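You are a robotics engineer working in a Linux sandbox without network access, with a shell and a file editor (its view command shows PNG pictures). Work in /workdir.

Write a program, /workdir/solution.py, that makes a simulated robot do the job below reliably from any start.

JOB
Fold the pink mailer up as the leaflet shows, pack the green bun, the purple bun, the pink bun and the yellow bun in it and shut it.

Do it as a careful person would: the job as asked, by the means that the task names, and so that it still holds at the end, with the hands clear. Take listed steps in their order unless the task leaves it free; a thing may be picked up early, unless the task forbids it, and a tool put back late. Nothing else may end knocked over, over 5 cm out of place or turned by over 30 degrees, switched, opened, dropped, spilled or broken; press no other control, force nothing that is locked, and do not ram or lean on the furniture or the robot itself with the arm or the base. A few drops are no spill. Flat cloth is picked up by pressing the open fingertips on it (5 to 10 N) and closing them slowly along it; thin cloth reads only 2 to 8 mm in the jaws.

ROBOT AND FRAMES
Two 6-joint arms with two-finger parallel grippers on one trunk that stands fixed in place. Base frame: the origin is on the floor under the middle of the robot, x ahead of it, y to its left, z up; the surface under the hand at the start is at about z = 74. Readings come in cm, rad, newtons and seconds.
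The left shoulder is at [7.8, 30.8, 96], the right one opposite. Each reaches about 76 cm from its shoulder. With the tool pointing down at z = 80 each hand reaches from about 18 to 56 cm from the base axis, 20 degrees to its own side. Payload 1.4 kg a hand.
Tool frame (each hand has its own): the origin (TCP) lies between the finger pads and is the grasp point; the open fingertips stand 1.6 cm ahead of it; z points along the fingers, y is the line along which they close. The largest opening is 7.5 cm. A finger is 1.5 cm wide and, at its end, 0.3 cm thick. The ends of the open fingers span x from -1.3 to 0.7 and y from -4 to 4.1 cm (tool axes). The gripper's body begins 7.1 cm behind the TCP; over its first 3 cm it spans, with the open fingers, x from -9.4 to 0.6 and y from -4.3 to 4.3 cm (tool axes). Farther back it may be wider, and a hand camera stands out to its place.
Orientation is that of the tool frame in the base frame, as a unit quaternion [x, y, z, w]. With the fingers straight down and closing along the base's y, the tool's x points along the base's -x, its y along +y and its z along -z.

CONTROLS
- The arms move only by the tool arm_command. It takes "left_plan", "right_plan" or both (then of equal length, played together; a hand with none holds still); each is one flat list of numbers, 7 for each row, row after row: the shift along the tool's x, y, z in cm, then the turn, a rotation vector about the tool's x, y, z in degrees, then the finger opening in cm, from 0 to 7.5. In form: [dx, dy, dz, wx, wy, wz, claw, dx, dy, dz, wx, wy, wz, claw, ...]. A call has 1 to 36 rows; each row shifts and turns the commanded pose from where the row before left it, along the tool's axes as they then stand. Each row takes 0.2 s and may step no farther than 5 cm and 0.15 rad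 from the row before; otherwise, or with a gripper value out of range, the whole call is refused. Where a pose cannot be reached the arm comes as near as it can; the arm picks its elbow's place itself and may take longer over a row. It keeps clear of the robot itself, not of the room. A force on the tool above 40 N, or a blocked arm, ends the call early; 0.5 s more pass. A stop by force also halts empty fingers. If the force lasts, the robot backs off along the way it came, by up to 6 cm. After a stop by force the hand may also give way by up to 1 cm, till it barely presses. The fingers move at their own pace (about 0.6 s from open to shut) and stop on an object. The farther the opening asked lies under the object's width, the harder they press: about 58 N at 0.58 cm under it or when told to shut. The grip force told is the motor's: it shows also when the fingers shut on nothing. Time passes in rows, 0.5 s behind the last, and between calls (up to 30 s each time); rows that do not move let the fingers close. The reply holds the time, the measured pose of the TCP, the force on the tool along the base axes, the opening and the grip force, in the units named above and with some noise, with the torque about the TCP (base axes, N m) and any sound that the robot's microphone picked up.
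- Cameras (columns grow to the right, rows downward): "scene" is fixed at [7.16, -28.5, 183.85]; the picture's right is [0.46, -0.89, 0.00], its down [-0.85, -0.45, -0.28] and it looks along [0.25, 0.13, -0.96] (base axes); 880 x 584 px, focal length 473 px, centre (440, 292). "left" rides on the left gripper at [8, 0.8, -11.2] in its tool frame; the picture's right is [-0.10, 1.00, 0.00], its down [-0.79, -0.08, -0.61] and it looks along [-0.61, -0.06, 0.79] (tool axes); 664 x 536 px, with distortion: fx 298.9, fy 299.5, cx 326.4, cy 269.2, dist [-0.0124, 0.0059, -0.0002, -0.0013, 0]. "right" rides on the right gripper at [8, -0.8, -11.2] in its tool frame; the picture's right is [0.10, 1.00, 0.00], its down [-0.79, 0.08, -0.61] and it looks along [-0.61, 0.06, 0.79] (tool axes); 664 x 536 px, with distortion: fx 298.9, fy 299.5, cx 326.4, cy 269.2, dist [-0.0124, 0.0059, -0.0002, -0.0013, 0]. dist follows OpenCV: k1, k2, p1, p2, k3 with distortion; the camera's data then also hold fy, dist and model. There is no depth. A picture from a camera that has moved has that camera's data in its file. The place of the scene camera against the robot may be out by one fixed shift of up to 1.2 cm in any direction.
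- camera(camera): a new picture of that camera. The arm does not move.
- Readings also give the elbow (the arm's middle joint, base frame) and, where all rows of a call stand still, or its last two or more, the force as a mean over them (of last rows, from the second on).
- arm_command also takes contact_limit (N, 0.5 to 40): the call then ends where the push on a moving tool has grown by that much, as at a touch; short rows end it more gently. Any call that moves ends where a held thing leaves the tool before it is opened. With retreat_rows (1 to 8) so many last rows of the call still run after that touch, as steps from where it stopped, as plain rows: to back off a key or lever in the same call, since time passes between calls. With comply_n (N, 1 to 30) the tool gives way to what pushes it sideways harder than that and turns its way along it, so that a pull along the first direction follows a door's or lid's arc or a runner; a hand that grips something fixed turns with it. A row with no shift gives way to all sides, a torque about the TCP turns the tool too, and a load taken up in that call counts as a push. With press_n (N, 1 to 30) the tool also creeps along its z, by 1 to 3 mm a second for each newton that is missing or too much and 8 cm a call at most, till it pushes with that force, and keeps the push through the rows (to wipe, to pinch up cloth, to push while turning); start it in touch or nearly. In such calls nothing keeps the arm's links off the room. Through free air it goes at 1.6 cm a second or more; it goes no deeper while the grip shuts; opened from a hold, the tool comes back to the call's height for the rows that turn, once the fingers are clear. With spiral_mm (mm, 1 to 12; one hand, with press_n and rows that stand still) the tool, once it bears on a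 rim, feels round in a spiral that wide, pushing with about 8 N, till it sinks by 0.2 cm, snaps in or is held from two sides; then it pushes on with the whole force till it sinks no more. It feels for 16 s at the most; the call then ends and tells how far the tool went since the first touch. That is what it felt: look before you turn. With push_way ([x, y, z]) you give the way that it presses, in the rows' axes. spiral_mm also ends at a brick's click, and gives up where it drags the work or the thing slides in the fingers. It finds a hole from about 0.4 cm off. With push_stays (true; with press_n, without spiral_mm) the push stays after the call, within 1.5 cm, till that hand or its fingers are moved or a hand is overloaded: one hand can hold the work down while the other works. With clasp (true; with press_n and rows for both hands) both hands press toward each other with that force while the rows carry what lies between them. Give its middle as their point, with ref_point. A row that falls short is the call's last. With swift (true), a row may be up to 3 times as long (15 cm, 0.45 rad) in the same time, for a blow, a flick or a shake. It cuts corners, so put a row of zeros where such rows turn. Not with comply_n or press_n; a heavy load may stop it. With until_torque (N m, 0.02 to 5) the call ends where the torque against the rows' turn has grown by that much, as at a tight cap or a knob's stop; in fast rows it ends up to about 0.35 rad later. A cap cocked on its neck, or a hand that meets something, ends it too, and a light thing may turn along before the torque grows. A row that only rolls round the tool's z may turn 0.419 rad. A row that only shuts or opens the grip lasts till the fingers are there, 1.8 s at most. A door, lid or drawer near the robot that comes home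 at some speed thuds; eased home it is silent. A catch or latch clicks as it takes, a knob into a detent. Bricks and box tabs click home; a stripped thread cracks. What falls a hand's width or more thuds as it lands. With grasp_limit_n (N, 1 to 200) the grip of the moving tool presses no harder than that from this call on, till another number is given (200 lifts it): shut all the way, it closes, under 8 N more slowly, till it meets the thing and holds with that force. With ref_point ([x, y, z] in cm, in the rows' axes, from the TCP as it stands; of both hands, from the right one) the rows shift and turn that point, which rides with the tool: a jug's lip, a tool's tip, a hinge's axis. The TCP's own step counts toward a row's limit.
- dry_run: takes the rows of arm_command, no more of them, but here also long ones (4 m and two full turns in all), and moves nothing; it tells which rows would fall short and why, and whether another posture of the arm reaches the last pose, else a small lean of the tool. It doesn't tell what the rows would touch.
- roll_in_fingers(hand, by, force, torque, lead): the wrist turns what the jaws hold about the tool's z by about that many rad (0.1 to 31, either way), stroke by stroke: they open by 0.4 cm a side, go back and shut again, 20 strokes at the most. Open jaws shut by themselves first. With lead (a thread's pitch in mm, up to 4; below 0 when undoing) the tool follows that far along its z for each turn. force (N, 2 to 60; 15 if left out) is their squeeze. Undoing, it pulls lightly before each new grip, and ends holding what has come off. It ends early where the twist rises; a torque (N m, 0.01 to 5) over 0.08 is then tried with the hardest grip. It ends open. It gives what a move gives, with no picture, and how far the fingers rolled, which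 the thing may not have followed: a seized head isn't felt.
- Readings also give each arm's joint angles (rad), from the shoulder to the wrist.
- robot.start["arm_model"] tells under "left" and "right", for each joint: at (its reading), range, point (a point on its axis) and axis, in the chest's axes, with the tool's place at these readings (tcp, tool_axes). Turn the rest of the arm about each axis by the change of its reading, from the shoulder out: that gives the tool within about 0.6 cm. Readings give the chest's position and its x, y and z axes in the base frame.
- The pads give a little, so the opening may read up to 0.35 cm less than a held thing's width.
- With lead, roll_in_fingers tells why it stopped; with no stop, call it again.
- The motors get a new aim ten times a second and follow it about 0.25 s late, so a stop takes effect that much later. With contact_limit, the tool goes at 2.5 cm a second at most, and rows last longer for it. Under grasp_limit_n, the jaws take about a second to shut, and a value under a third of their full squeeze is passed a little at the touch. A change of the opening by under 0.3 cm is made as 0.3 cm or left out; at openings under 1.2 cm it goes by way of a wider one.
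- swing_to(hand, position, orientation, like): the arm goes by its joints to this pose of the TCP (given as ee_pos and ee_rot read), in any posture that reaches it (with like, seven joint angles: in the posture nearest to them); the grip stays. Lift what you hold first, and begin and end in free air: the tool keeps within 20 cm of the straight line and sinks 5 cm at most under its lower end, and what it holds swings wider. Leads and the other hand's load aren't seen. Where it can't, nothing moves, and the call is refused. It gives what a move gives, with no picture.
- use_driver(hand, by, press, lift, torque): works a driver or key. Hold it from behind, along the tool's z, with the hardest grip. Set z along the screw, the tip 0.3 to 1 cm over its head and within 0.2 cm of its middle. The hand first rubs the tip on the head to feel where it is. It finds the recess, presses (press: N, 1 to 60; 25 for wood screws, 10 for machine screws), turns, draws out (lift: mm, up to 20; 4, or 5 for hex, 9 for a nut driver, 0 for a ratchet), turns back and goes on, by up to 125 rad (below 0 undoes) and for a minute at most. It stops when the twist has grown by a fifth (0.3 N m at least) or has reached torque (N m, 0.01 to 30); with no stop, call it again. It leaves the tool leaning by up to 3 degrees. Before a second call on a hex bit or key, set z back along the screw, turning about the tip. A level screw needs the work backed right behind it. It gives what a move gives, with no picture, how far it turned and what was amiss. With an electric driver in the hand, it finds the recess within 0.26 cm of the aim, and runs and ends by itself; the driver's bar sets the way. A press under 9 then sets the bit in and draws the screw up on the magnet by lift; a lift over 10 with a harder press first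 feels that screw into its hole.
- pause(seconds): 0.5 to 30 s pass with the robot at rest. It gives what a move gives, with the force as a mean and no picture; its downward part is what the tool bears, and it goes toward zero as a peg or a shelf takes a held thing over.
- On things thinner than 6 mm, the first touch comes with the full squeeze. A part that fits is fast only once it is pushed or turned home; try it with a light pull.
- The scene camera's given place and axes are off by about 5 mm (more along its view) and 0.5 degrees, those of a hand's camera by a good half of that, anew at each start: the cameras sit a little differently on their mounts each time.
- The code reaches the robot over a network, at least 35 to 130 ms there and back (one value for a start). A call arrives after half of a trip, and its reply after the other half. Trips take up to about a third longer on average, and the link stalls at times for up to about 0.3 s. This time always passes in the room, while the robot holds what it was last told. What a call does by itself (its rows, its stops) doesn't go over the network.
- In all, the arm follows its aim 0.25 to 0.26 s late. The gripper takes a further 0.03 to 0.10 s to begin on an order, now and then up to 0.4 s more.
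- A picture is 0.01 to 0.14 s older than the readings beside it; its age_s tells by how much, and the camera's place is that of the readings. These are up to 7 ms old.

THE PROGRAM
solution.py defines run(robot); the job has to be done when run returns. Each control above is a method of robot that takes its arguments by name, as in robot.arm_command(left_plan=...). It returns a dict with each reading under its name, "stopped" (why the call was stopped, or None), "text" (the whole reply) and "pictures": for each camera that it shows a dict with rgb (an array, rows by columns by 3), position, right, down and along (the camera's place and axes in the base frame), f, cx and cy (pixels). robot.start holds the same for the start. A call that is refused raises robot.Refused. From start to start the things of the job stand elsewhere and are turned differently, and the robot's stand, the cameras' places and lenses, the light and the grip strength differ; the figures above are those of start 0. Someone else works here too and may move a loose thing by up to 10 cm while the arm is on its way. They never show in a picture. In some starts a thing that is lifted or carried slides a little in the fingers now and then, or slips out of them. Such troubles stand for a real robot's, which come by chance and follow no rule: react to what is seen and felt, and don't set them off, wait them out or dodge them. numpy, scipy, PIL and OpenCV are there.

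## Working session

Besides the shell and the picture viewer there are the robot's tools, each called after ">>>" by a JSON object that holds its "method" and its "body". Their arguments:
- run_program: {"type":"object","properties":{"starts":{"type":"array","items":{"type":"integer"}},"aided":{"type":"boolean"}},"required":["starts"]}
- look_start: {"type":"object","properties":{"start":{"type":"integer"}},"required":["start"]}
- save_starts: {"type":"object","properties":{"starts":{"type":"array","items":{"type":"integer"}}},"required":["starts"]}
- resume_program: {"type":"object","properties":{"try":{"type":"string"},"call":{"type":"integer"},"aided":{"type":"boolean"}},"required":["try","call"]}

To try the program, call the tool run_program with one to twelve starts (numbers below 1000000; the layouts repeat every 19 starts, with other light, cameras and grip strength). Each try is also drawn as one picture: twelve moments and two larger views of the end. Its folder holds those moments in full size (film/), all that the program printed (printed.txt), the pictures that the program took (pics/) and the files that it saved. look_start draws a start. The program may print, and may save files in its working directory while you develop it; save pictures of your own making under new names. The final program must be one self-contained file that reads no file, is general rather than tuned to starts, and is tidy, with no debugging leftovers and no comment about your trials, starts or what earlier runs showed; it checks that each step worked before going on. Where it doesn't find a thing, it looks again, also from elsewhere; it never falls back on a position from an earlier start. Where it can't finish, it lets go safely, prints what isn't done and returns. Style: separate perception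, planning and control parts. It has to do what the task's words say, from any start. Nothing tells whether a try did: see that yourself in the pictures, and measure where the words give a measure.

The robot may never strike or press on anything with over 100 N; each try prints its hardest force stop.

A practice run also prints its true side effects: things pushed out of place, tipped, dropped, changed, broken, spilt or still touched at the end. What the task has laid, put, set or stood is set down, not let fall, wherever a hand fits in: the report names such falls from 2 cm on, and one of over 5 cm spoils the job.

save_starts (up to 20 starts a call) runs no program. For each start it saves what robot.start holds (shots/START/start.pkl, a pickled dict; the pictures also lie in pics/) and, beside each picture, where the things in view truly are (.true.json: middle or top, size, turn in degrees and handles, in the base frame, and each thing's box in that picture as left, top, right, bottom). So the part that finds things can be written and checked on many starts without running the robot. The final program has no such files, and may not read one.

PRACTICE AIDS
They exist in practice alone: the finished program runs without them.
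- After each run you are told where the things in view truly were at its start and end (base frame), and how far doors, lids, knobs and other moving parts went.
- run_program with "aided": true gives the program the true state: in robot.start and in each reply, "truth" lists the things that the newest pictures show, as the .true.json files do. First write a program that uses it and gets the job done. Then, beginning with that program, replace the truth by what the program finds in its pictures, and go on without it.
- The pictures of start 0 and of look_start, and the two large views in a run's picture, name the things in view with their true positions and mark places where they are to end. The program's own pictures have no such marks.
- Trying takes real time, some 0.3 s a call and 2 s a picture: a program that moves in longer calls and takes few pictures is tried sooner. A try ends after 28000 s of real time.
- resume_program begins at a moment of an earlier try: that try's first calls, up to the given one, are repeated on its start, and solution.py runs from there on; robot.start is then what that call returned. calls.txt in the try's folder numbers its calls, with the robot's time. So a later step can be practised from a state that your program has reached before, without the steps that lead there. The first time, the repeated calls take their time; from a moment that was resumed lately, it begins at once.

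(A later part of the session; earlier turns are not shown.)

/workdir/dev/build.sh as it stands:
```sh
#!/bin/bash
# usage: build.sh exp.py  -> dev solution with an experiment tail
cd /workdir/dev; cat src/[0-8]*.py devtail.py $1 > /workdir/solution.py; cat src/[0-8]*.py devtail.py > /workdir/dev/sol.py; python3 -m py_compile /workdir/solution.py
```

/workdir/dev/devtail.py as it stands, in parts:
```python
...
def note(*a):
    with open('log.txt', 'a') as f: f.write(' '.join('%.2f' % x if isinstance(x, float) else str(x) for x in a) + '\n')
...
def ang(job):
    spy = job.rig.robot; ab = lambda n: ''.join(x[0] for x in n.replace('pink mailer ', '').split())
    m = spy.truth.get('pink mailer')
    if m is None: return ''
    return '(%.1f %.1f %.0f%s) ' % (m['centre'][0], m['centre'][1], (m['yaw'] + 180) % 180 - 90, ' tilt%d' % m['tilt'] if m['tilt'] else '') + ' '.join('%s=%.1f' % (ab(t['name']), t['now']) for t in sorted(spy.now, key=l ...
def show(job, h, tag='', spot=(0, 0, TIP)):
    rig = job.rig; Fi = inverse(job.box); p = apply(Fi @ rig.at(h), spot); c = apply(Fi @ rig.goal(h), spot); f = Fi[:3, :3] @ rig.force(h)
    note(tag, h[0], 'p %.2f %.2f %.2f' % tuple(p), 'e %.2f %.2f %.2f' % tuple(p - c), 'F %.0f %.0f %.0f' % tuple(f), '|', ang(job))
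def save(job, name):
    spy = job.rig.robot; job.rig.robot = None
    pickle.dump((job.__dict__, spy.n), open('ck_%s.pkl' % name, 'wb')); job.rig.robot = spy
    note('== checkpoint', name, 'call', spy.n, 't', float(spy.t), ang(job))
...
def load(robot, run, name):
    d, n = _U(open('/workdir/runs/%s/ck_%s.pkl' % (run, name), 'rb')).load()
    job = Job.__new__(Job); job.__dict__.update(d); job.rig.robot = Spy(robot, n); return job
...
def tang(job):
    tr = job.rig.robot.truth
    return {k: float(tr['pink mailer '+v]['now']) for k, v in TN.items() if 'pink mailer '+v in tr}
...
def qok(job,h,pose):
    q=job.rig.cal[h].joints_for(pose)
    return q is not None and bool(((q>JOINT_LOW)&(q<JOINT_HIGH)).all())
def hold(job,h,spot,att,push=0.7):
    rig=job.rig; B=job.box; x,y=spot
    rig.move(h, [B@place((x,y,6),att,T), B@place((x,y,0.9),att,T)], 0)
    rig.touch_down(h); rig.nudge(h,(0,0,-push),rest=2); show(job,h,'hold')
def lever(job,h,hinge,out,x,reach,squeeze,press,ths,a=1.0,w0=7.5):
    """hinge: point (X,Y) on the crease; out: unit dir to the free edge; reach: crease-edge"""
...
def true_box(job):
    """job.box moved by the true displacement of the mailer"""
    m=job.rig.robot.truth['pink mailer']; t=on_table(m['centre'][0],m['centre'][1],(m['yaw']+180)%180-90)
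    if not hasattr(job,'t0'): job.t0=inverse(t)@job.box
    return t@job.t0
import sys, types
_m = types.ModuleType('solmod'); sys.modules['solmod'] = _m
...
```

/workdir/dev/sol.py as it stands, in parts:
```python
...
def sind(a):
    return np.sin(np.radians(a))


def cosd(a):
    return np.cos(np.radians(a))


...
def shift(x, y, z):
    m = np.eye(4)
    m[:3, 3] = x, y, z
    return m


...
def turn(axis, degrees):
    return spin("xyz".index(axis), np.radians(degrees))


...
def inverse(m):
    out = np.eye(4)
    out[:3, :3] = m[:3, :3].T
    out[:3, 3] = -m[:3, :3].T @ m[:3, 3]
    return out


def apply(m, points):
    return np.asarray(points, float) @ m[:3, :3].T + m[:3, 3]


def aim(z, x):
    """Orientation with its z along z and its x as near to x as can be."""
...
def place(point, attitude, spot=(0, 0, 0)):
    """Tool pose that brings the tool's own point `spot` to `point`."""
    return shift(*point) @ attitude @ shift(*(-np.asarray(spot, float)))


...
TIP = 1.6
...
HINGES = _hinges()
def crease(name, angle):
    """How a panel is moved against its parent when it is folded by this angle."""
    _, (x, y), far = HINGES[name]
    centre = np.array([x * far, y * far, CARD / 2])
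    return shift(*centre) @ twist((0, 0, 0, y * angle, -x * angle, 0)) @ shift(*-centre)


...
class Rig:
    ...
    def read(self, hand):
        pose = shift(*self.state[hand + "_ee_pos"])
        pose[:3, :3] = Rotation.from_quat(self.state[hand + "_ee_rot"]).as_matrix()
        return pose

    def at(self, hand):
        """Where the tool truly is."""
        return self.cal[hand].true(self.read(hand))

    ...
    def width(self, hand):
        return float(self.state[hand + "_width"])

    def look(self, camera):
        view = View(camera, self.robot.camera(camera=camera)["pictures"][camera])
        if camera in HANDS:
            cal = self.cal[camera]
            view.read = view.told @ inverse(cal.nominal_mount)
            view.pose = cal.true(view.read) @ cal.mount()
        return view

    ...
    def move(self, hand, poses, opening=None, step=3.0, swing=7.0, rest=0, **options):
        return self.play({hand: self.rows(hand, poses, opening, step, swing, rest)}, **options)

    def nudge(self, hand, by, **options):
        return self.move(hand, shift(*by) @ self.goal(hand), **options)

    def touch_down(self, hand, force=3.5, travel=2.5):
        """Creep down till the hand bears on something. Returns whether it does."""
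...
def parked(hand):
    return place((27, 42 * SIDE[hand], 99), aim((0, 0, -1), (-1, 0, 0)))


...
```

```bash
cd /workdir/dev; cat > e7.py <<'E'
def stroke(job,h,Y,x,th0,phi1,sq=12,press=1.1):
    rig=job.rig; B=job.box=true_box(job); L=6.27
    base=aim((0,0,-1),x); sy=np.sign(base[0,1]); inner=lambda w:(0,sy*(w/2+0.27),TIP)
    a=min(4.5,7.3-L*cosd(th0)); I=np.array([-5.15+a,Y,0.3])
    rig.move(h,[B@place(I+(0,0,7),base,inner(7.5)),B@place(I+(0,0,0.4),base,inner(7.5))],7.5)
    rig.touch_down(h)
    def rep(tag):
        ww=rig.width(h); show(job,h,tag+' w %.2f g %.0f'%(ww,rig.state[h+'_grasp_force']),inner(ww))
    s0=L*sind(th0); I[2]=0.25-press
    for phi in np.linspace(0,phi1,5):
        th=phi+np.degrees(np.arcsin(min(1,(s0+a*sind(phi))/L))); w=L*cosd(th-phi)+a*cosd(phi)-0.4
        p=B@place(I,turn('y',phi)@base,inner(w))
        rig.move(h,p,w-1,rest=2,swing=3,grasp_limit_n=sq+phi*0.1); rep('phi %d plan %d %.1f'%(phi,th,w))
    p=B@place(I+(0,0,press),turn('y',phi)@base,inner(7.5))
    rig.move(h,p,7.5,rest=3); rep('open'); rig.move(h,p@shift(0,0,-6),rest=1); rep('away')
def run(robot):
    job = load(robot, '018_start10', 'a'); rig = job.rig; job.box=B=shift(0.5,-0.2,0)@job.box; h='right'; rig.look(h); true_box(job)
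    x=(0,-1,0); Y=-2
    stroke(job,h,Y,x,14.4,35)
    th0=tang(job)['front']; B=job.box=true_box(job)
    def G(th,r=4.3,dz=0): return B@shift(0,0,dz)@crease('front',th)@place((-5.15-r,Y,0.15),aim((1,0,0),x))
    tg=th0+30
    rig.move(h,[G(tg,10),G(tg,4.3)],7.5,step=2); rig.look(h); show(job,h,'in')
    rig.move(h,G(tg,4.9),0,rest=5,grasp_limit_n=200); show(job,h,'grip %.2f'%rig.width(h))
    for th,wait in ((90,0),(90,20),(110,0),(125,0),(135,0)):
        rig.move(h,[G(t,4.8) for t in np.linspace(tg,th,8)],0,rest=1); show(job,h,'th %d ok %d'%(th,qok(job,h,G(th))))
        if wait: rig.robot.pause(seconds=wait); show(job,h,' held')
        tg=th-25
        rig.move(h,[G(t,4.8) for t in np.linspace(th,tg,4)],0); rig.move(h,G(tg,4.8),7.5,rest=3); show(job,h,' open')
        rig.robot.pause(seconds=5); note(ang(job))
        rig.move(h,G(tg,4.8),0,rest=3)
    rig.move(h,G(tg,4.8),7.5,rest=3); rig.move(h,G(tg,12)); rig.robot.pause(seconds=30); note(ang(job)); rig.look('scene')
    save(job,'b')
E
./build.sh e7.py
```

```text
(no output)
```

>>> {"method": "resume_program", "body": {"try": "018_start10", "call": 64, "aided": true}}

```text
start 10: the program ran to its end; ended at 226 s after 44 calls; force stops 1, the hardest at 42 N; side effects: none; picture: runs/020_start10/film.png
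truly, at the start (base frame, cm): pink mailer middle [41.0, 1.7, 74.1], turned -106.0 degrees; green bun middle [75.7, 27.8, 76.0], turned 62.0 degrees; pink mailer inside top [41.4, 1.6, 74.3], turned -106.0 degrees; purple bun middle [49.6, 37.4, 76.0], turned -148.0 degrees; pink bun middle [64.3, -37.5, 76.0], turned -14.0 degrees; yellow bun middle [57.8, -24.8, 76.0], turned -115.0 degrees; pink mailer right front ear middle [29.1, -10.2, 74.1], turned to -0.0 degrees (shut 90.0, open 0.0); pink mailer right outer wall middle [36.6, -13.7, 74.1], turned to -0.0 degrees (shut 90.0, open 0.0); pink mailer right wall top middle [35.6, -17.0, 74.1], turned to -0.0 degrees (shut 90.0, open 0.0); pink mailer right inner wall middle [34.7, -20.3, 74.1], turned to -0.0 degrees (shut 90.0, open 0.0); pink mailer front wall middle [33.1, 4.0, 74.1], turned to 0.0 degrees (shut 90.0, open 0.0); pink mailer left front ear middle [37.3, 18.1, 74.1], turned to -0.0 degrees (shut 90.0, open 0.0); pink mailer right back ear middle [44.8, -14.7, 74.1], turned to 0.0 degrees (shut 90.0, open 0.0); pink mailer left outer wall middle [45.5, 17.1, 74.1], turned to -0.0 degrees (shut 90.0, open 0.0); pink mailer back wall middle [49.0, -0.6, 74.1], turned to -0.0 degrees (shut 90.0, open 0.0); pink mailer left wall top middle [46.4, 20.4, 74.1], turned to -0.0 degrees (shut 90.0, open 0.0)
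truly, at the end (base frame, cm): pink mailer middle [46.7, 2.9, 74.2], turned -104.0 degrees; green bun middle [75.7, 27.8, 76.0], turned 62.0 degrees; pink mailer inside top [47.1, 2.8, 74.3], turned -104.0 degrees; purple bun middle [49.6, 37.4, 76.0], turned -148.0 degrees; pink bun middle [64.3, -37.5, 76.0], turned -14.0 degrees; yellow bun middle [57.8, -24.8, 76.0], turned -115.0 degrees; pink mailer front wall middle [38.8, 4.9, 74.9], turned to 14.2 degrees (shut 90.0, open 0.0); pink mailer right front ear middle [35.3, -9.4, 74.9], turned to 0.0 degrees (shut 90.0, open 0.0); pink mailer right outer wall middle [42.8, -12.6, 74.2], turned to 0.2 degrees (shut 90.0, open 0.0); pink mailer back wall middle [54.8, 0.9, 74.2], turned to -0.6 degrees (shut 90.0, open 0.0); pink mailer left front ear middle [42.5, 19.2, 74.9], turned to -0.0 degrees (shut 90.0, open 0.0); pink mailer right wall top middle [41.9, -16.0, 74.2], turned to -0.1 degrees (shut 90.0, open 0.0); pink mailer right back ear middle [51.0, -13.4, 74.2], turned to 0.5 degrees (shut 90.0, open 0.0); pink mailer left outer wall middle [50.6, 18.4, 74.2], turned to 0.1 degrees (shut 90.0, open 0.0); pink mailer right inner wall middle [41.1, -19.3, 74.2], turned to -0.1 degrees (shut 90.0, open 0.0); pink mailer left back ear middle [58.2, 15.2, 74.3], turned to 1.3 degrees (shut 90.0, open 0.0)
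truly, parts that move: pink mailer right front ear turns from 90 (shut) to 0 (open) degrees: -0 at the start, -0 to -0 on the way, 0 at the end; pink mailer right outer wall turns from 90 (shut) to 0 (open) degrees: -0 at the start, -0 to 0.3 on the way, 0.2 at the end; pink mailer right wall top turns from 90 (shut) to 0 (open) degrees: -0 at the start, -0.1 to -0 on the way, -0.1 at the end; pink mailer right inner wall turns from 90 (shut) to 0 (open) degrees: -0 at the start, -0.1 to -0 on the way, -0.1 at the end; pink mailer front wall turns from 90 (shut) to 0 (open) degrees: 0 at the start, 0 to 41 on the way, 14.2 at the end; pink mailer left front ear turns from 90 (shut) to 0 (open) degrees: -0 at the start, -0 to -0 on the way, -0 at the end; pink mailer right back ear turns from 90 (shut) to 0 (open) degrees: 0 at the start, 0 to 0.5 on the way, 0.5 at the end; pink mailer left outer wall turns from 90 (shut) to 0 (open) degrees: -0 at the start, -0 to 0.8 on the way, 0.1 at the end
```

```bash
cd /workdir; d=$(ls -d runs/* | tail -1); echo $d; cat $d/log.txt; ls $d/pics | grep png
```

```text
runs/020_start10
phi 0 plan 14 6.9 w 7.07 g 10 r p -3.90 -2.47 0.15 e -0.06 -0.47 1.00 F -3 -1 18 | (41.4 1.5 -17) fw=14.0
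phi 8 plan 24 6.8 w 6.90 g 9 r p -3.93 -2.45 0.15 e -0.04 -0.45 1.01 F -3 -0 16 | (41.4 1.5 -17) fw=24.4
phi 17 plan 35 6.7 w 5.95 g 11 r p -4.61 -2.45 0.24 e -0.31 -0.45 0.97 F -1 0 14 | (41.8 1.5 -17) fw=30.6
phi 26 plan 45 6.6 w 5.85 g 15 r p -4.63 -2.47 0.26 e -0.37 -0.47 0.95 F -1 -0 11 | (41.8 1.5 -17) fw=39.1
  !! call 73 ['stopped in row 4 (right hand): the force on the tool passed its limit at 42 N (the readings are from after the stop); the commanded pose is now the measured one']
phi 35 plan 56 6.5 w 6.39 g 0 r p -3.20 0.98 0.73 e 0.00 0.00 0.00 F 1 2 1 | (43.7 3.2 -20) fw=17.1
open w 7.45 g 0 r p -2.92 0.32 0.40 e 1.03 2.32 0.13 F 2 5 11 | (43.3 2.6 -20) fw=17.1
  !! call 75 ['right hand out of reach, approached as far as the arm can: row 1 (row 1: joint 4 at its end (1 is at the shoulder); short by 2.8 cm and 0.07 rad)']
away w 7.45 g 0 r p -2.61 0.39 0.42 e 0.00 0.00 0.00 F -5 -5 8 | (43.4 2.7 -20) fw=17.1
in r p -7.87 -4.83 2.84 e -0.88 -2.83 0.71 F -1 0 3 | (43.2 2.5 -19) fw=17.1
grip 0.34 r p -7.90 -4.60 3.22 e -0.50 -2.60 0.65 F 0 -1 1 | (45.6 2.8 -16) fw=29.5 low=0.8
th 90 ok 1 r p -6.07 -4.53 4.01 e -0.92 -2.53 0.66 F -4 -1 6 | (46.5 2.8 -15) fw=41.0
 open r p -7.13 -4.61 3.25 e -0.63 -2.61 0.20 F 0 1 -1 | (46.5 2.7 -14) fw=19.3
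(46.5 2.7 -14) fw=19.3
th 90 ok 1 r p -5.84 -4.49 3.62 e -0.69 -2.49 0.27 F 0 0 0 | (46.5 2.7 -14) fw=19.3
 held r p -5.84 -4.49 3.62 e -0.69 -2.49 0.27 F 0 0 0 | (46.5 2.7 -14) fw=19.3
 open r p -7.32 -4.74 3.12 e -0.82 -2.74 0.07 F -0 0 -0 | (46.5 2.7 -14) fw=19.3
(46.5 2.7 -14) fw=19.3
th 110 ok 1 r p -3.22 -1.56 2.48 e 0.84 0.44 -0.68 F -3 -4 3 | (46.6 2.8 -14 tilt1) fw=11.7
 open r p -6.34 -4.74 3.33 e -0.91 -2.74 -0.00 F 0 1 -1 | (46.7 2.9 -14) fw=14.2
(46.7 2.9 -14) fw=14.2
  !! call 95 ['right hand out of reach, approached as far as the arm can: row 6 (row 6: joint 4 at its end (1 is at the shoulder); short by 0.5 cm and 0.052 rad)']
th 125 ok 0 r p -3.83 -3.48 2.29 e 0.00 0.00 0.00 F -3 -3 -1 | (46.7 2.9 -14) fw=14.2
  !! call 96 ['right hand out of reach, approached as far as the arm can: row 1 (row 1: joint 4 at its end (1 is at the shoulder); short by 0.8 cm and 0.087 rad)']
 open r p -5.91 -3.95 3.94 e -1.32 -1.95 0.64 F 1 2 -0 | (46.7 2.9 -14) fw=14.2
(46.7 2.9 -14) fw=14.2
  !! call 100 ['right hand out of reach, approached as far as the arm can: row 4 (row 4: joint 4 at its end (1 is at the shoulder); short by 1.1 cm and 0.087 rad)']
th 135 ok 0 r p -4.24 -2.70 2.94 e 0.00 0.00 0.00 F -1 -1 -1 | (46.7 2.9 -14) fw=14.2
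  !! call 101 ['right hand out of reach, approached as far as the arm can: row 1 (row 1: joint 4 at its end (1 is at the shoulder); short by 1.1 cm and 0.105 rad)']
  !! call 102 ['right hand out of reach, approached as far as the arm can: row 1 (row 1: joint 4 at its end (1 is at the shoulder); short by 0.6 cm and 0.017 rad)']
 open r p -4.07 -2.14 2.78 e 0.00 0.00 0.00 F 0 1 -0 | (46.7 2.9 -14) fw=14.2 lbe=1.3
(46.7 2.9 -14) fw=14.2 lbe=1.3
  !! call 104 ['right hand out of reach, approached as far as the arm can: row 1 (row 1: joint 4 at its end (1 is at the shoulder); short by 0.4 cm and 0.017 rad)']
  !! call 106 ['right hand out of reach, approached as far as the arm can: row 1 (row 1: joint 4 at its end (1 is at the shoulder); short by 2.8 cm and 0.07 rad)']
(46.7 2.9 -14) fw=14.2 lbe=1.3
== checkpoint b call 108 t 226.10 (46.7 2.9 -14) fw=14.2 lbe=1.3
082_right.png
097_right.png
137_scene.png
```

```bash
cd /workdir/dev; cat > e7.py <<'E'
def run(robot):
    job = load(robot, '018_start10', 'a'); rig = job.rig; job.box=B=shift(0.5,-0.2,0)@job.box; h='right'; rig.look(h); true_box(job)
    Y=-4; psi=35
    th0=14.4
    def G(th,r=4.3,dz=0,back=0): return B@shift(0,0,dz)@crease('front',th)@place((-5.15-r,Y,0.15),aim((cosd(psi),sind(psi),0),(0,-1,0)))@shift(0,0,-back)
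    tg=th0+25
    rig.nudge(h,(0,0,8)); rig.move(h,[shift(0,0,10)@G(tg,4.6),G(tg,4.6,back=5)],7.5); 
    rig.move(h,G(tg,4.6),step=1.5); rig.look(h); show(job,h,'in')
    rig.move(h,G(tg,5.0),0,rest=5,grasp_limit_n=200); show(job,h,'grip %.2f'%rig.width(h))
    for th,wait in ((65,0),(90,0),(90,20),(110,0),(125,0),(140,0)):
        if not qok(job,h,G(th)): note('limit',th); break
        rig.move(h,[G(t,4.8) for t in np.linspace(tg,th,8)],0,rest=1); show(job,h,'th %d'%(th))
        if wait: rig.robot.pause(seconds=wait); show(job,h,' held')
        tg=th-30
        rig.move(h,[G(t,4.8) for t in np.linspace(th,tg,4)],0); rig.move(h,G(tg,4.8),7.5,rest=3); show(job,h,' open')
        rig.robot.pause(seconds=5); note(ang(job))
        rig.move(h,G(tg,4.8),0,rest=3)
    rig.move(h,G(tg,4.8),7.5,rest=3); rig.move(h,G(tg,4.8,back=8)); rig.robot.pause(seconds=30); note(ang(job)); rig.look('scene')
    save(job,'b')
E
./build.sh e7.py
```

```text
(no output)
```

>>> {"method": "resume_program", "body": {"try": "018_start10", "call": 64, "aided": true}}

```text
start 10: the program ran to its end; ended at 230 s after 41 calls; force stops 0; side effects: none; picture: runs/021_start10/film.png
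truly, at the start (base frame, cm): pink mailer middle [41.0, 1.7, 74.1], turned -106.0 degrees; green bun middle [75.7, 27.8, 76.0], turned 62.0 degrees; pink mailer inside top [41.4, 1.6, 74.3], turned -106.0 degrees; purple bun middle [49.6, 37.4, 76.0], turned -148.0 degrees; pink bun middle [64.3, -37.5, 76.0], turned -14.0 degrees; yellow bun middle [57.8, -24.8, 76.0], turned -115.0 degrees; pink mailer right front ear middle [29.1, -10.2, 74.1], turned to -0.0 degrees (shut 90.0, open 0.0); pink mailer right outer wall middle [36.6, -13.7, 74.1], turned to -0.0 degrees (shut 90.0, open 0.0); pink mailer right wall top middle [35.6, -17.0, 74.1], turned to -0.0 degrees (shut 90.0, open 0.0); pink mailer right inner wall middle [34.7, -20.3, 74.1], turned to -0.0 degrees (shut 90.0, open 0.0); pink mailer front wall middle [33.1, 4.0, 74.1], turned to 0.0 degrees (shut 90.0, open 0.0); pink mailer left front ear middle [37.3, 18.1, 74.1], turned to -0.0 degrees (shut 90.0, open 0.0); pink mailer right back ear middle [44.8, -14.7, 74.1], turned to 0.0 degrees (shut 90.0, open 0.0); pink mailer left outer wall middle [45.5, 17.1, 74.1], turned to -0.0 degrees (shut 90.0, open 0.0); pink mailer back wall middle [49.0, -0.6, 74.1], turned to -0.0 degrees (shut 90.0, open 0.0); pink mailer left wall top middle [46.4, 20.4, 74.1], turned to -0.0 degrees (shut 90.0, open 0.0)
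truly, at the end (base frame, cm): pink mailer middle [40.4, 1.7, 74.2], turned -110.0 degrees; green bun middle [75.7, 27.8, 76.0], turned 62.0 degrees; pink mailer inside top [40.8, 1.6, 74.3], turned -110.0 degrees; purple bun middle [49.6, 37.4, 76.0], turned -148.0 degrees; pink bun middle [64.3, -37.5, 76.0], turned -14.0 degrees; yellow bun middle [57.8, -24.8, 76.0], turned -115.0 degrees; pink mailer right outer wall middle [35.0, -13.4, 74.2], turned to 0.2 degrees (shut 90.0, open 0.0); pink mailer right front ear middle [27.8, -9.5, 74.7], turned to 0.0 degrees (shut 90.0, open 0.0); pink mailer right back ear middle [43.1, -14.9, 74.2], turned to -0.0 degrees (shut 90.0, open 0.0); pink mailer right wall top middle [33.9, -16.6, 74.2], turned to -0.0 degrees (shut 90.0, open 0.0); pink mailer front wall middle [32.7, 4.5, 74.8], turned to 11.6 degrees (shut 90.0, open 0.0); pink mailer back wall middle [48.3, -1.1, 74.2], turned to -0.5 degrees (shut 90.0, open 0.0); pink mailer right inner wall middle [32.7, -19.8, 74.2], turned to -0.0 degrees (shut 90.0, open 0.0); pink mailer right lid wing middle [51.2, -17.0, 74.2], turned to 0.2 degrees (shut 90.0, open 0.0); pink mailer lid middle [55.9, -3.8, 74.2], turned to 0.3 degrees (shut 90.0, open 0.0); pink mailer left front ear middle [37.8, 18.3, 74.7], turned to 0.0 degrees (shut 90.0, open 0.0)
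truly, parts that move: pink mailer right front ear turns from 90 (shut) to 0 (open) degrees: -0 at the start, -0 to -0 on the way, 0 at the end; pink mailer right outer wall turns from 90 (shut) to 0 (open) degrees: -0 at the start, -0 to 1.4 on the way, 0.2 at the end; pink mailer right wall top turns from 90 (shut) to 0 (open) degrees: -0 at the start, -0 to -0 on the way, -0 at the end; pink mailer right inner wall turns from 90 (shut) to 0 (open) degrees: -0 at the start, -0 to -0 on the way, -0 at the end; pink mailer front wall turns from 90 (shut) to 0 (open) degrees: 0 at the start, 0 to 14.4 on the way, 11.6 at the end; pink mailer left front ear turns from 90 (shut) to 0 (open) degrees: -0 at the start, -0 to -0 on the way, 0 at the end; pink mailer right back ear turns from 90 (shut) to 0 (open) degrees: 0 at the start, 0 to 0 on the way, -0 at the end; pink mailer left outer wall turns from 90 (shut) to 0 (open) degrees: -0 at the start, -0 to 1.3 on the way, 0.2 at the end
```

```bash
cd /workdir; d=$(ls -d runs/* | tail -1); echo $d; cat $d/log.txt; ls $d/pics | grep png
```

```text
runs/021_start10
  !! call 67 ["right hand out of reach, approached as far as the arm can: row 10 (row 10: the arm would meet the robot's body; short by 0.3 cm and 0.0 rad)"]
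  !! call 68 ["right hand out of reach, approached as far as the arm can: row 1 (row 1: the arm would meet the robot's body; short by 1.0 cm and 0.0 rad)"]
in r p -10.46 -5.72 4.89 e 0.00 0.00 0.00 F -0 -1 1 | (41.5 1.5 -17) fw=14.4
  !! call 70 ["right hand out of reach, approached as far as the arm can: row 1 (row 1: the arm would meet the robot's body; short by 2.1 cm and 0.0 rad)"]
grip 0.00 r p -10.39 -5.69 4.94 e 0.00 0.00 0.00 F -1 -1 1 | (41.5 1.5 -17) fw=14.4
  !! call 71 ["right hand out of reach, approached as far as the arm can: row 1 (row 1: the arm would meet the robot's body; short by 2.2 cm and 0.0 rad)"]
th 65 r p -10.39 -5.69 4.94 e 0.00 0.00 0.00 F -0 1 -1 | (41.5 1.5 -17) fw=14.4
  !! call 72 ["right hand out of reach, approached as far as the arm can: row 10 (row 10: the arm would meet the robot's body; short by 0.5 cm and 0.087 rad)"]
  !! call 73 ["right hand out of reach, approached as far as the arm can: row 1 (row 1: the arm would meet the robot's body; short by 0.5 cm and 0.105 rad)"]
 open r p -7.23 -2.97 3.64 e 0.00 0.00 0.00 F -2 -3 8 | (40.9 1.6 -18 tilt9) bw=-0.9 fw=8.9 low=1.3 row=1.4
(40.9 1.6 -19 tilt9) bw=-0.9 fw=8.9 low=1.3 row=1.4
  !! call 75 ["right hand out of reach, approached as far as the arm can: row 1 (row 1: the arm would meet the robot's body; short by 1.7 cm and 0.07 rad)"]
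  !! call 76 ["right hand out of reach, approached as far as the arm can: row 1 (row 1: the arm would meet the robot's body; short by 0.8 cm and 0.087 rad)"]
th 90 r p -7.73 -3.25 2.69 e 0.00 0.00 0.00 F -0 -1 1 | (41.1 1.6 -18) fw=11.7
 open r p -6.96 -2.87 3.22 e -0.07 0.22 0.05 F -0 -0 2 | (40.5 1.7 -19 tilt1) fw=9.5
(40.5 1.7 -19 tilt1) fw=9.5
th 90 r p -5.11 -2.88 3.44 e 0.04 0.20 -0.20 F -1 -0 -0 | (40.5 1.7 -19) fw=11.6
 held r p -5.11 -2.88 3.44 e 0.04 0.20 -0.20 F -1 -0 -0 | (40.5 1.7 -19) fw=11.6
 open r p -6.96 -2.67 3.11 e -0.07 0.42 -0.06 F -0 -0 2 | (40.4 1.7 -20 tilt3) bw=-0.8 fw=9.3
(40.4 1.7 -20 tilt3) bw=-0.8 fw=9.3
th 110 r p -3.92 -3.12 3.23 e 0.04 -0.03 -0.20 F -2 -1 0 | (40.4 1.7 -20) fw=11.6
 open r p -5.96 -3.17 3.19 e -0.21 -0.08 -0.40 F 0 1 -0 | (40.4 1.7 -20) fw=11.6
(40.4 1.7 -20) fw=11.6
th 125 r p -3.23 -2.98 2.66 e -0.08 0.11 -0.35 F 0 0 -1 | (40.4 1.7 -20) fw=11.6
 open r p -4.92 -2.97 3.20 e -0.07 0.11 -0.42 F -0 -0 -0 | (40.4 1.7 -20) fw=11.6
(40.4 1.7 -20) fw=11.6
th 140 r p -2.41 -3.10 2.13 e 0.07 -0.01 -0.27 F -1 -1 -0 | (40.4 1.7 -20) fw=11.6
 open r p -3.98 -2.99 3.16 e -0.02 0.09 -0.27 F -0 -0 -0 | (40.4 1.7 -20) fw=11.6
(40.4 1.7 -20) fw=11.6
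(40.4 1.7 -20) fw=11.6
== checkpoint b call 105 t 230.10 (40.4 1.7 -20) fw=11.6
082_right.png
086_right.png
133_scene.png
```

```bash
cd /workdir/dev; cat > e7.py <<'E'
def run(robot):
    job = load(robot, '012_start10', 'cal'); rig = job.rig; B=job.box; h='right'; rig.look(h); true_box(job)
    rig.move('left',parked('left'))
    X=7.9; name='right back ear'
    lever(job,h,(X,-12.5),(0,-1),(-1,0,0),4.75,lambda th:8+0.1*th,0.9,(0,10,20,30,40,50),w0=6.3)
    B=job.box=true_box(job); th0=tang(job)[name]
    def G(th,r=3.4,back=0): return B@crease(name,th)@place((X,-12.5-r,0.15),aim((0,1,0),(-1,0,0)))@shift(0,0,-back)
    tg=th0+30
    rig.move(h,[G(tg,back=6),G(tg)],6,step=2); rig.look(h); show(job,h,'in')
    rig.move(h,G(tg,3.7),0,rest=5,grasp_limit_n=200); show(job,h,'grip %.2f'%rig.width(h))
    for th,wait in ((70,0),(90,0),(90,20),(110,0),(125,0),(140,0)):
        if not qok(job,h,G(th)): note('limit',th); break
        rig.move(h,[G(t,3.6) for t in np.linspace(tg,th,8)],0,rest=1); show(job,h,'th %d'%(th))
        if wait: rig.robot.pause(seconds=wait); show(job,h,' held')
        tg=th-30
        rig.move(h,[G(t,3.6) for t in np.linspace(th,tg,4)],0); rig.move(h,G(tg,3.6),5,rest=3); show(job,h,' open')
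        rig.robot.pause(seconds=5); note(ang(job))
        rig.move(h,G(tg,3.6),0,rest=3)
    rig.move(h,G(tg),5,rest=3); rig.move(h,G(tg,back=8)); rig.robot.pause(seconds=30); note(ang(job)); rig.look('scene')
    save(job,'b')
E
./build.sh e7.py
```

```text
(no output)
```

>>> {"method": "resume_program", "body": {"try": "012_start10", "call": 23, "aided": true}}

```text
start 10: the program ran to its end; ended at 151 s after 42 calls; force stops 1, the hardest at 40 N; side effects: none; picture: runs/022_start10/film.png
truly, at the start (base frame, cm): pink mailer middle [41.0, 1.7, 74.1], turned -106.0 degrees; green bun middle [75.7, 27.8, 76.0], turned 62.0 degrees; pink mailer inside top [41.4, 1.6, 74.3], turned -106.0 degrees; purple bun middle [49.6, 37.4, 76.0], turned -148.0 degrees; pink bun middle [64.3, -37.5, 76.0], turned -14.0 degrees; yellow bun middle [57.8, -24.8, 76.0], turned -115.0 degrees; pink mailer right front ear middle [29.1, -10.2, 74.1], turned to -0.0 degrees (shut 90.0, open 0.0); pink mailer right outer wall middle [36.6, -13.7, 74.1], turned to -0.0 degrees (shut 90.0, open 0.0); pink mailer right wall top middle [35.6, -17.0, 74.1], turned to -0.0 degrees (shut 90.0, open 0.0); pink mailer right inner wall middle [34.7, -20.3, 74.1], turned to -0.0 degrees (shut 90.0, open 0.0); pink mailer front wall middle [33.1, 4.0, 74.1], turned to 0.0 degrees (shut 90.0, open 0.0); pink mailer left front ear middle [37.3, 18.1, 74.1], turned to -0.0 degrees (shut 90.0, open 0.0); pink mailer right back ear middle [44.8, -14.7, 74.1], turned to 0.0 degrees (shut 90.0, open 0.0); pink mailer left outer wall middle [45.5, 17.1, 74.1], turned to -0.0 degrees (shut 90.0, open 0.0); pink mailer back wall middle [49.0, -0.6, 74.1], turned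 to -0.0 degrees (shut 90.0, open 0.0); pink mailer left wall top middle [46.4, 20.4, 74.1], turned to -0.0 degrees (shut 90.0, open 0.0)
truly, at the end (base frame, cm): pink mailer middle [43.1, 4.9, 74.2], turned -103.0 degrees; green bun middle [75.7, 27.8, 76.0], turned 62.0 degrees; pink mailer inside top [43.5, 4.8, 74.3], turned -103.0 degrees; purple bun middle [49.6, 37.4, 76.0], turned -148.0 degrees; pink bun middle [64.3, -37.5, 76.0], turned -14.0 degrees; yellow bun middle [57.8, -24.8, 76.0], turned -115.0 degrees; pink mailer right back ear middle [47.7, -11.4, 74.3], turned to 2.7 degrees (shut 90.0, open 0.0); pink mailer right wall top middle [38.6, -14.1, 74.2], turned to 0.5 degrees (shut 90.0, open 0.0); pink mailer right inner wall middle [37.8, -17.4, 74.2], turned to 0.2 degrees (shut 90.0, open 0.0); pink mailer right outer wall middle [39.4, -10.7, 74.2], turned to -0.0 degrees (shut 90.0, open 0.0); pink mailer right lid wing middle [55.9, -12.6, 74.2], turned to 0.4 degrees (shut 90.0, open 0.0); pink mailer right front ear middle [31.8, -7.6, 74.2], turned to 0.0 degrees (shut 90.0, open 0.0); pink mailer back wall middle [51.2, 2.9, 74.2], turned to 0.0 degrees (shut 90.0, open 0.0); pink mailer lid middle [59.1, 1.1, 74.2], turned to -0.0 degrees (shut 90.0, open 0.0); pink mailer front wall middle [35.1, 6.8, 74.2], turned to -0.0 degrees (shut 90.0, open 0.0); pink mailer tuck flap middle [66.7, -0.7, 74.2], turned to 0.0 degrees (shut 90.0, open 0.0)
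truly, parts that move: pink mailer right front ear turns from 90 (shut) to 0 (open) degrees: -0 at the start, -0 to -0 on the way, 0 at the end; pink mailer right outer wall turns from 90 (shut) to 0 (open) degrees: -0 at the start, -0.1 to 0.2 on the way, -0 at the end; pink mailer right wall top turns from 90 (shut) to 0 (open) degrees: -0 at the start, -0 to 0.5 on the way, 0.5 at the end; pink mailer right inner wall turns from 90 (shut) to 0 (open) degrees: -0 at the start, -0 to 0.2 on the way, 0.2 at the end; pink mailer front wall turns from 90 (shut) to 0 (open) degrees: 0 at the start, 0 to 0 on the way, -0 at the end; pink mailer left front ear turns from 90 (shut) to 0 (open) degrees: -0 at the start, -0 to -0 on the way, -0 at the end; pink mailer right back ear turns from 90 (shut) to 0 (open) degrees: 0 at the start, 0 to 9.5 on the way, 2.7 at the end; pink mailer left outer wall turns from 90 (shut) to 0 (open) degrees: -0 at the start, -0 to -0 on the way, -0 at the end
```

```bash
cd /workdir; d=$(ls -d runs/* | tail -1); echo $d; cat $d/log.txt; ls $d/pics | grep png
```

```text
runs/022_start10
touch w 6.29 g 0 in [  7.91 -11.01   0.3 ] r p 7.94 -17.73 0.04 e 0.04 -0.04 0.25 F 0 -1 4 | (41.0 1.7 -16) 
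close w 5.81 g 6 in [  7.78 -11.12   0.25] r p 7.82 -17.36 -0.03 e -0.08 0.09 0.47 F 1 -1 9 | (41.0 1.6 -16) 
th 0 ok 1 w 5.81 g 6 in [  7.72 -11.11   0.14] r p 7.77 -17.35 -0.12 e -0.13 -0.05 0.77 F 0 -4 13 | (41.0 1.6 -16) 
th 10 ok 1 w 5.58 g 9 in [  7.75 -11.25   0.17] r p 7.79 -17.24 0.74 e -0.11 -0.08 0.80 F 1 -3 12 | (41.0 1.7 -16) rbe=9.5
th 20 ok 1 w 4.15 g 0 in [  7.78 -11.76   0.26] r p 7.81 -16.24 1.27 e -0.09 0.06 0.69 F 1 1 11 | (41.0 1.7 -16) rbe=2.5
th 30 ok 1 w 3.20 g 0 in [  7.8  -12.01   0.3 ] r p 7.81 -15.42 1.58 e -0.09 0.19 0.49 F -0 -0 7 | (41.0 1.5 -16) rbe=2.5
  !! call 37 ['stopped in row 4 (right hand): the force on the tool passed its limit at 40 N (the readings are from after the stop); the commanded pose is now the measured one']
th 40 ok 1 w 3.50 g 0 in [  9.22 -11.01   0.59] r p 9.39 -14.56 2.29 e 0.00 0.00 0.00 F 2 2 -0 | (41.7 1.8 -14) rbe=2.6
  !! call 38 ['right hand out of reach, approached as far as the arm can: row 2 (row 2: joint 4 at its end (1 is at the shoulder); short by 0.8 cm and 0.052 rad)']
th 50 ok 0 w 3.20 g 0 in [10.63 -9.87  0.39] r p 10.72 -13.17 1.94 e 0.00 0.00 0.00 F 2 3 12 | (42.5 2.1 -13) rbe=2.6
  !! call 42 ['right hand out of reach, approached as far as the arm can: row 1 (row 1: joint 4 at its end (1 is at the shoulder); short by 3.0 cm and 0.0 rad)']
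away w 7.38 g 0 in [10.92 -8.56  0.35] r p 11.36 -15.55 3.84 e 0.00 0.00 0.00 F -5 -7 14 | (43.1 2.8 -12) rbe=2.7
in r p 4.93 -15.00 2.79 e -2.96 -0.99 1.66 F -0 -5 9 | (43.1 4.9 -13) rbe=2.7
grip 0.00 r p 4.97 -15.32 1.96 e -2.93 -1.06 0.67 F -1 0 1 | (43.1 4.9 -13) rbe=2.7
th 70 r p 5.13 -14.29 2.61 e -2.77 -1.10 0.58 F -1 -0 1 | (43.1 4.9 -13) rbe=2.7
 open r p 5.09 -15.01 2.25 e -2.81 -0.97 0.82 F -0 0 3 | (43.1 4.9 -13) rbe=2.7
(43.1 4.9 -13) rbe=2.7
th 90 r p 5.22 -13.72 2.65 e -2.68 -1.22 0.50 F -2 -2 0 | (43.1 4.9 -13) rbe=2.7
 open r p 4.89 -14.91 2.22 e -3.01 -1.41 0.34 F 0 0 -1 | (43.1 4.9 -13) rbe=2.7
(43.1 4.9 -13) rbe=2.7
th 90 r p 5.29 -13.75 2.51 e -2.61 -1.25 0.36 F -2 -1 -0 | (43.1 4.9 -13) rbe=2.7
 held r p 5.29 -13.75 2.51 e -2.61 -1.25 0.36 F -2 -1 -0 | (43.1 4.9 -13) rbe=2.7
 open r p 5.21 -14.84 2.13 e -2.69 -1.34 0.25 F 0 0 -0 | (43.1 4.9 -13) rbe=2.7
(43.1 4.9 -13) rbe=2.7
limit 110
(43.1 4.9 -13) rbe=2.7
== checkpoint b call 65 t 151.20 (43.1 4.9 -13) rbe=2.7
028_right.png
029_right.png
036_right.png
047_right.png
053_right.png
082_scene.png
```

```bash
cd /workdir/dev; python3 - <<'E'
s=open('devtail.py').read()
s=s.replace('import sys, types','''def poke(job,h,name,X,reach,ths,over=1.3,pitch=0,leanout=8,w=5):
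    rig=job.rig; B=job.box; s=HINGES[name][1][1]; far=HINGES[name][2]
    sp=(0.7 if pitch else 0,s*(w/2+0.17),TIP); att=turn('x',-s*leanout)@turn('y',-pitch)@aim((0,0,-1),(-1,0,0))
    Y=s*(far+reach+0.8)
    rig.move(h,[B@place((X,Y,6),att,sp),B@place((X,Y,0.5),att,sp)],w)
    rig.look(h); rig.touch_down(h); show(job,h,'table',sp)
    z0=apply(inverse(B)@rig.at(h),sp)[2]
    rig.move(h,B@place((X,s*(far+reach-over),z0-0.12),att,sp),rest=1,step=0.6); show(job,h,'press',sp)
    for th in ths:
        rig.move(h,B@place((X,s*(far+reach*cosd(th)-over),z0+reach*sind(th)),att,sp),rest=1,step=0.6); show(job,h,'th %d'%th,sp)
    rig.nudge(h,B[:3,:3]@(0,s*(over+2.5),0.5),rest=1); show(job,h,'off',sp)
import sys, types''')
open('devtail.py','w').write(s)
E
cat > e7.py <<'E'
def run(robot):
    job = load(robot, '012_start13', 'cal'); rig = job.rig; B=job.box; h='right'; rig.look(h); true_box(job)
    rig.move(h,parked(h))
    hold(job,'left',(17,5),aim((0,0,-1),(0,1,0)),0.8)
    X=17.3; name='right wing'
    poke(job,h,name,X,5.4,(5,10,20,30,40,50,55))
    B=job.box=true_box(job); th0=tang(job)[name]; psi=25
    def G(th,r=3.6,back=0): return B@crease(name,th)@place((X,-11.7-r,0.15),aim((sind(psi),cosd(psi),0),(-1,0,0)))@shift(0,0,-back)
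    tg=th0+25
    rig.nudge(h,(0,0,4))
    rig.move(h,[G(tg,back=6),G(tg)],6,step=2); rig.look(h); show(job,h,'in')
    rig.move(h,G(tg,3.9),0,rest=5,grasp_limit_n=200); show(job,h,'grip %.2f'%rig.width(h))
    for th,wait in ((70,0),(90,0),(90,20),(110,0),(125,0)):
        if not qok(job,h,G(th+8)): note('limit',th); break
        rig.move(h,[G(t,3.8) for t in np.linspace(tg,th,8)],0,rest=1); show(job,h,'th %d'%(th))
        if wait: rig.robot.pause(seconds=wait); show(job,h,' held')
        tg=th-30
        rig.move(h,[G(t,3.8) for t in np.linspace(th,tg,4)],0); rig.move(h,G(tg,3.8),5,rest=3); show(job,h,' open')
        rig.robot.pause(seconds=5); note(ang(job))
        rig.move(h,G(tg,3.8),0,rest=3)
    rig.move(h,G(tg),5,rest=3); rig.move(h,G(tg,back=8)); rig.robot.pause(seconds=30); note(ang(job)); rig.look('scene')
    save(job,'b')
E
./build.sh e7.py
```

```text
(no output)
```

>>> {"method": "resume_program", "body": {"try": "012_start13", "call": 23, "aided": true}}

```text
start 13: the program ran to its end; ended at 180 s after 63 calls; force stops 0; side effects: bun mailer lid is still touched; picture: runs/023_start13/film.png
truly, at the start (base frame, cm): pink mailer middle [31.5, 1.4, 74.1], turned -74.0 degrees; green bun middle [34.7, 26.3, 76.0], turned -165.0 degrees; pink mailer inside top [31.9, 1.5, 74.3], turned -74.0 degrees; purple bun middle [43.8, 34.7, 76.0], turned -28.0 degrees; pink bun middle [61.8, -26.4, 76.0], turned -8.0 degrees; yellow bun middle [49.9, -32.2, 76.0], turned -12.0 degrees; pink mailer right outer wall middle [35.9, -14.0, 74.1], turned to -0.0 degrees (shut 90.0, open 0.0); pink mailer right front ear middle [27.7, -15.1, 74.1], turned to -0.0 degrees (shut 90.0, open 0.0); pink mailer right wall top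 middle [36.9, -17.4, 74.1], turned to -0.0 degrees (shut 90.0, open 0.0); pink mailer right back ear middle [43.4, -10.6, 74.1], turned to 0.0 degrees (shut 90.0, open 0.0); pink mailer right inner wall middle [37.8, -20.6, 74.1], turned to -0.0 degrees (shut 90.0, open 0.0); pink mailer front wall middle [23.6, -0.9, 74.1], turned to 0.0 degrees (shut 90.0, open 0.0); pink mailer left outer wall middle [27.1, 16.7, 74.1], turned to -0.0 degrees (shut 90.0, open 0.0); pink mailer left back ear middle [35.3, 17.8, 74.1], turned to 0.0 degrees (shut 90.0, open 0.0); pink mailer left wall top middle [26.2, 20.1, 74.1], turned to -0.0 degrees (shut 90.0, open 0.0); pink mailer back wall middle [39.5, 3.6, 74.1], turned to -0.0 degrees (shut 90.0, open 0.0)
truly, at the end (base frame, cm): pink mailer middle [31.3, 2.7, 74.2], turned -73.0 degrees; green bun middle [34.7, 26.3, 76.0], turned -165.0 degrees; pink mailer inside top [31.7, 2.8, 74.3], turned -73.0 degrees; purple bun middle [43.8, 34.7, 76.0], turned -28.0 degrees; pink bun middle [61.8, -26.4, 76.0], turned -8.0 degrees; yellow bun middle [49.9, -32.2, 76.0], turned -12.0 degrees; pink mailer right lid wing middle [51.0, -6.0, 74.2], turned to 0.1 degrees (shut 90.0, open 0.0); pink mailer lid middle [47.0, 7.5, 74.1], turned to 0.0 degrees (shut 90.0, open 0.0); pink mailer tuck flap middle [54.5, 9.7, 74.2], turned to 0.2 degrees (shut 90.0, open 0.0); pink mailer right back ear middle [43.3, -9.1, 74.2], turned to 0.0 degrees (shut 90.0, open 0.0); pink mailer left lid wing middle [43.0, 20.9, 74.2], turned to 0.3 degrees (shut 90.0, open 0.0); pink mailer back wall middle [39.2, 5.1, 74.1], turned to -0.0 degrees (shut 90.0, open 0.0); pink mailer left back ear middle [34.8, 19.2, 74.2], turned to 0.3 degrees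 (shut 90.0, open 0.0); pink mailer right outer wall middle [35.9, -12.6, 74.2], turned to -0.0 degrees (shut 90.0, open 0.0); pink mailer right wall top middle [36.9, -15.9, 74.2], turned to 0.0 degrees (shut 90.0, open 0.0); pink mailer right inner wall middle [37.9, -19.2, 74.2], turned to 0.0 degrees (shut 90.0, open 0.0)
truly, parts that move: pink mailer right outer wall turns from 90 (shut) to 0 (open) degrees: -0 at the start, -0 to -0 on the way, -0 at the end; pink mailer right front ear turns from 90 (shut) to 0 (open) degrees: -0 at the start, -0 to -0 on the way, -0 at the end; pink mailer right wall top turns from 90 (shut) to 0 (open) degrees: -0 at the start, -0 to -0 on the way, 0 at the end; pink mailer right back ear turns from 90 (shut) to 0 (open) degrees: 0 at the start, 0 to 0 on the way, 0 at the end; pink mailer right inner wall turns from 90 (shut) to 0 (open) degrees: -0 at the start, -0 to -0 on the way, 0 at the end; pink mailer front wall turns from 90 (shut) to 0 (open) degrees: 0 at the start, 0 to 0 on the way, 0 at the end; pink mailer left outer wall turns from 90 (shut) to 0 (open) degrees: -0 at the start, -0 to -0 on the way, 0 at the end; pink mailer left back ear turns from 90 (shut) to 0 (open) degrees: 0 at the start, 0 to 0.3 on the way, 0.3 at the end
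```

```bash
cd /workdir; d=$(ls -d runs/* | tail -1); echo $d; cat $d/log.txt; ls $d/pics | grep png
```

```text
runs/023_start13
hold l p 16.99 5.04 0.22 e -0.01 0.04 1.12 F -1 -1 15 | (31.5 1.4 16) 
  !! call 32 ["right hand out of reach, approached as far as the arm can: row 16 (row 16: the arm can't take that pose from this posture; short by 2.6 cm and 0.035 rad)"]
table r p 15.25 -19.06 4.05 e -0.64 -0.08 -0.23 F 2 0 -0 | (31.5 1.4 16) 
  !! call 44 ["right hand out of reach, approached as far as the arm can: row 2 (row 2: the arm can't take that pose from this posture; short by 0.9 cm and 0.035 rad)"]
press r p 16.25 -18.18 3.91 e 0.00 0.00 0.00 F -1 0 -1 | (31.5 1.4 16) 
  !! call 45 ["right hand out of reach, approached as far as the arm can: row 1 (row 1: the arm can't take that pose from this posture; short by 1.2 cm and 0.035 rad)"]
th 5 r p 16.31 -18.18 3.97 e 0.00 0.00 0.00 F -1 -0 -0 | (31.5 1.4 16) 
  !! call 46 ["right hand out of reach, approached as far as the arm can: row 1 (row 1: the arm can't take that pose from this posture; short by 1.2 cm and 0.035 rad)"]
th 10 r p 16.31 -18.18 3.96 e 0.00 0.00 0.00 F -2 -2 0 | (31.5 1.4 16) 
  !! call 47 ["right hand out of reach, approached as far as the arm can: row 1 (row 1: the arm can't take that pose from this posture; short by 1.2 cm and 0.035 rad)"]
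th 20 r p 16.31 -18.18 3.96 e 0.00 0.00 0.00 F -1 0 0 | (31.5 1.4 16) 
  !! call 48 ["right hand out of reach, approached as far as the arm can: row 1 (row 1: the arm can't take that pose from this posture; short by 1.1 cm and 0.035 rad)"]
th 30 r p 15.94 -18.13 3.86 e 0.00 0.00 0.00 F 0 -1 0 | (31.5 1.4 16) 
  !! call 49 ["right hand out of reach, approached as far as the arm can: row 1 (row 1: the arm can't take that pose from this posture; short by 1.1 cm and 0.035 rad)"]
th 40 r p 16.17 -17.83 3.92 e 0.00 0.00 0.00 F -1 1 -0 | (31.5 1.4 16) 
  !! call 50 ["right hand out of reach, approached as far as the arm can: row 1 (row 1: the arm can't take that pose from this posture; short by 1.0 cm and 0.035 rad)"]
th 50 r p 16.26 -17.69 4.05 e 0.00 0.00 0.00 F -0 -1 -0 | (31.5 1.4 16) 
  !! call 51 ["right hand out of reach, approached as far as the arm can: row 1 (row 1: the arm can't take that pose from this posture; short by 1.0 cm and 0.035 rad)"]
th 55 r p 16.08 -17.59 4.03 e 0.00 0.00 0.00 F 1 0 -2 | (31.5 1.4 16) 
off r p 15.53 -21.47 4.89 e -0.55 -0.07 0.36 F -2 1 0 | (31.5 1.4 16) 
  !! call 53 ['right hand out of reach, approached as far as the arm can: row 1 (row 1: joint 4 at its end (1 is at the shoulder); short by 1.8 cm and 0.035 rad)']
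in r p 17.34 -14.51 2.78 e -0.64 -0.86 1.72 F -1 -12 15 | (31.6 2.1 17) 
grip 0.00 r p 16.27 -14.20 1.02 e -1.70 -0.28 -0.17 F 0 -0 0 | (31.3 2.7 17) 
th 70 r p 16.04 -12.56 2.08 e -1.93 -0.06 -0.28 F 0 -0 -1 | (31.3 2.7 17) 
 open r p 16.05 -12.86 2.61 e -1.92 0.64 0.95 F -1 1 4 | (31.3 2.7 17) 
(31.3 2.7 17) 
th 90 r p 16.19 -11.68 2.54 e -1.78 0.02 0.04 F -2 -1 0 | (31.3 2.7 17) 
 open r p 16.07 -12.91 2.19 e -1.91 -0.03 0.01 F -0 0 -0 | (31.3 2.7 17) 
(31.3 2.7 17) 
th 90 r p 16.16 -11.60 2.54 e -1.81 0.10 0.04 F -2 -1 0 | (31.3 2.7 17) 
 held r p 16.16 -11.60 2.54 e -1.81 0.10 0.04 F -2 -1 0 | (31.3 2.7 17) 
 open r p 16.20 -12.89 2.24 e -1.78 -0.02 0.06 F -1 -0 0 | (31.3 2.7 17) 
(31.3 2.7 17) 
  !! call 73 ['right hand out of reach, approached as far as the arm can: row 11 (row 11: the arm would meet the other arm; short by 0.2 cm and 0.07 rad)']
th 110 r p 16.23 -11.61 2.59 e 0.00 0.00 0.00 F -2 0 0 | (31.3 2.7 17) 
  !! call 74 ['right hand out of reach, approached as far as the arm can: row 1 (row 1: the arm would meet the other arm; short by 0.6 cm and 0.105 rad)']
 open r p 17.69 -12.26 2.16 e -0.28 -0.16 -0.30 F 1 0 -1 | (31.3 2.7 17) 
(31.3 2.7 17) 
  !! call 78 ['right hand out of reach, approached as far as the arm can: row 3 (row 3: the arm would meet the other arm; short by 0.5 cm and 0.105 rad)']
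th 125 r p 17.96 -11.81 2.56 e 0.00 0.00 0.00 F -1 -1 -0 | (31.3 2.7 17) 
  !! call 79 ['right hand out of reach, approached as far as the arm can: row 1 (row 1: the arm would meet the other arm; short by 0.5 cm and 0.105 rad)']
  !! call 80 ['right hand out of reach, approached as far as the arm can: row 1 (row 1: the arm would meet the other arm; short by 0.3 cm and 0.07 rad)']
 open r p 17.96 -11.82 2.54 e 0.00 0.00 0.00 F 1 0 1 | (31.3 2.7 17) 
(31.3 2.7 17) 
  !! call 82 ['right hand out of reach, approached as far as the arm can: row 1 (row 1: the arm would meet the other arm; short by 0.3 cm and 0.07 rad)']
  !! call 83 ['right hand out of reach, approached as far as the arm can: row 1 (row 1: the arm would meet the other arm; short by 0.3 cm and 0.07 rad)']
  !! call 84 ['right hand out of reach, approached as far as the arm can: row 1 (row 1: the arm would meet the other arm; short by 2.7 cm and 0.052 rad)']
(31.3 2.7 17) 
== checkpoint b call 86 t 179.60 (31.3 2.7 17) 
027_right.png
029_right.png
040_right.png
066_right.png
107_scene.png
```

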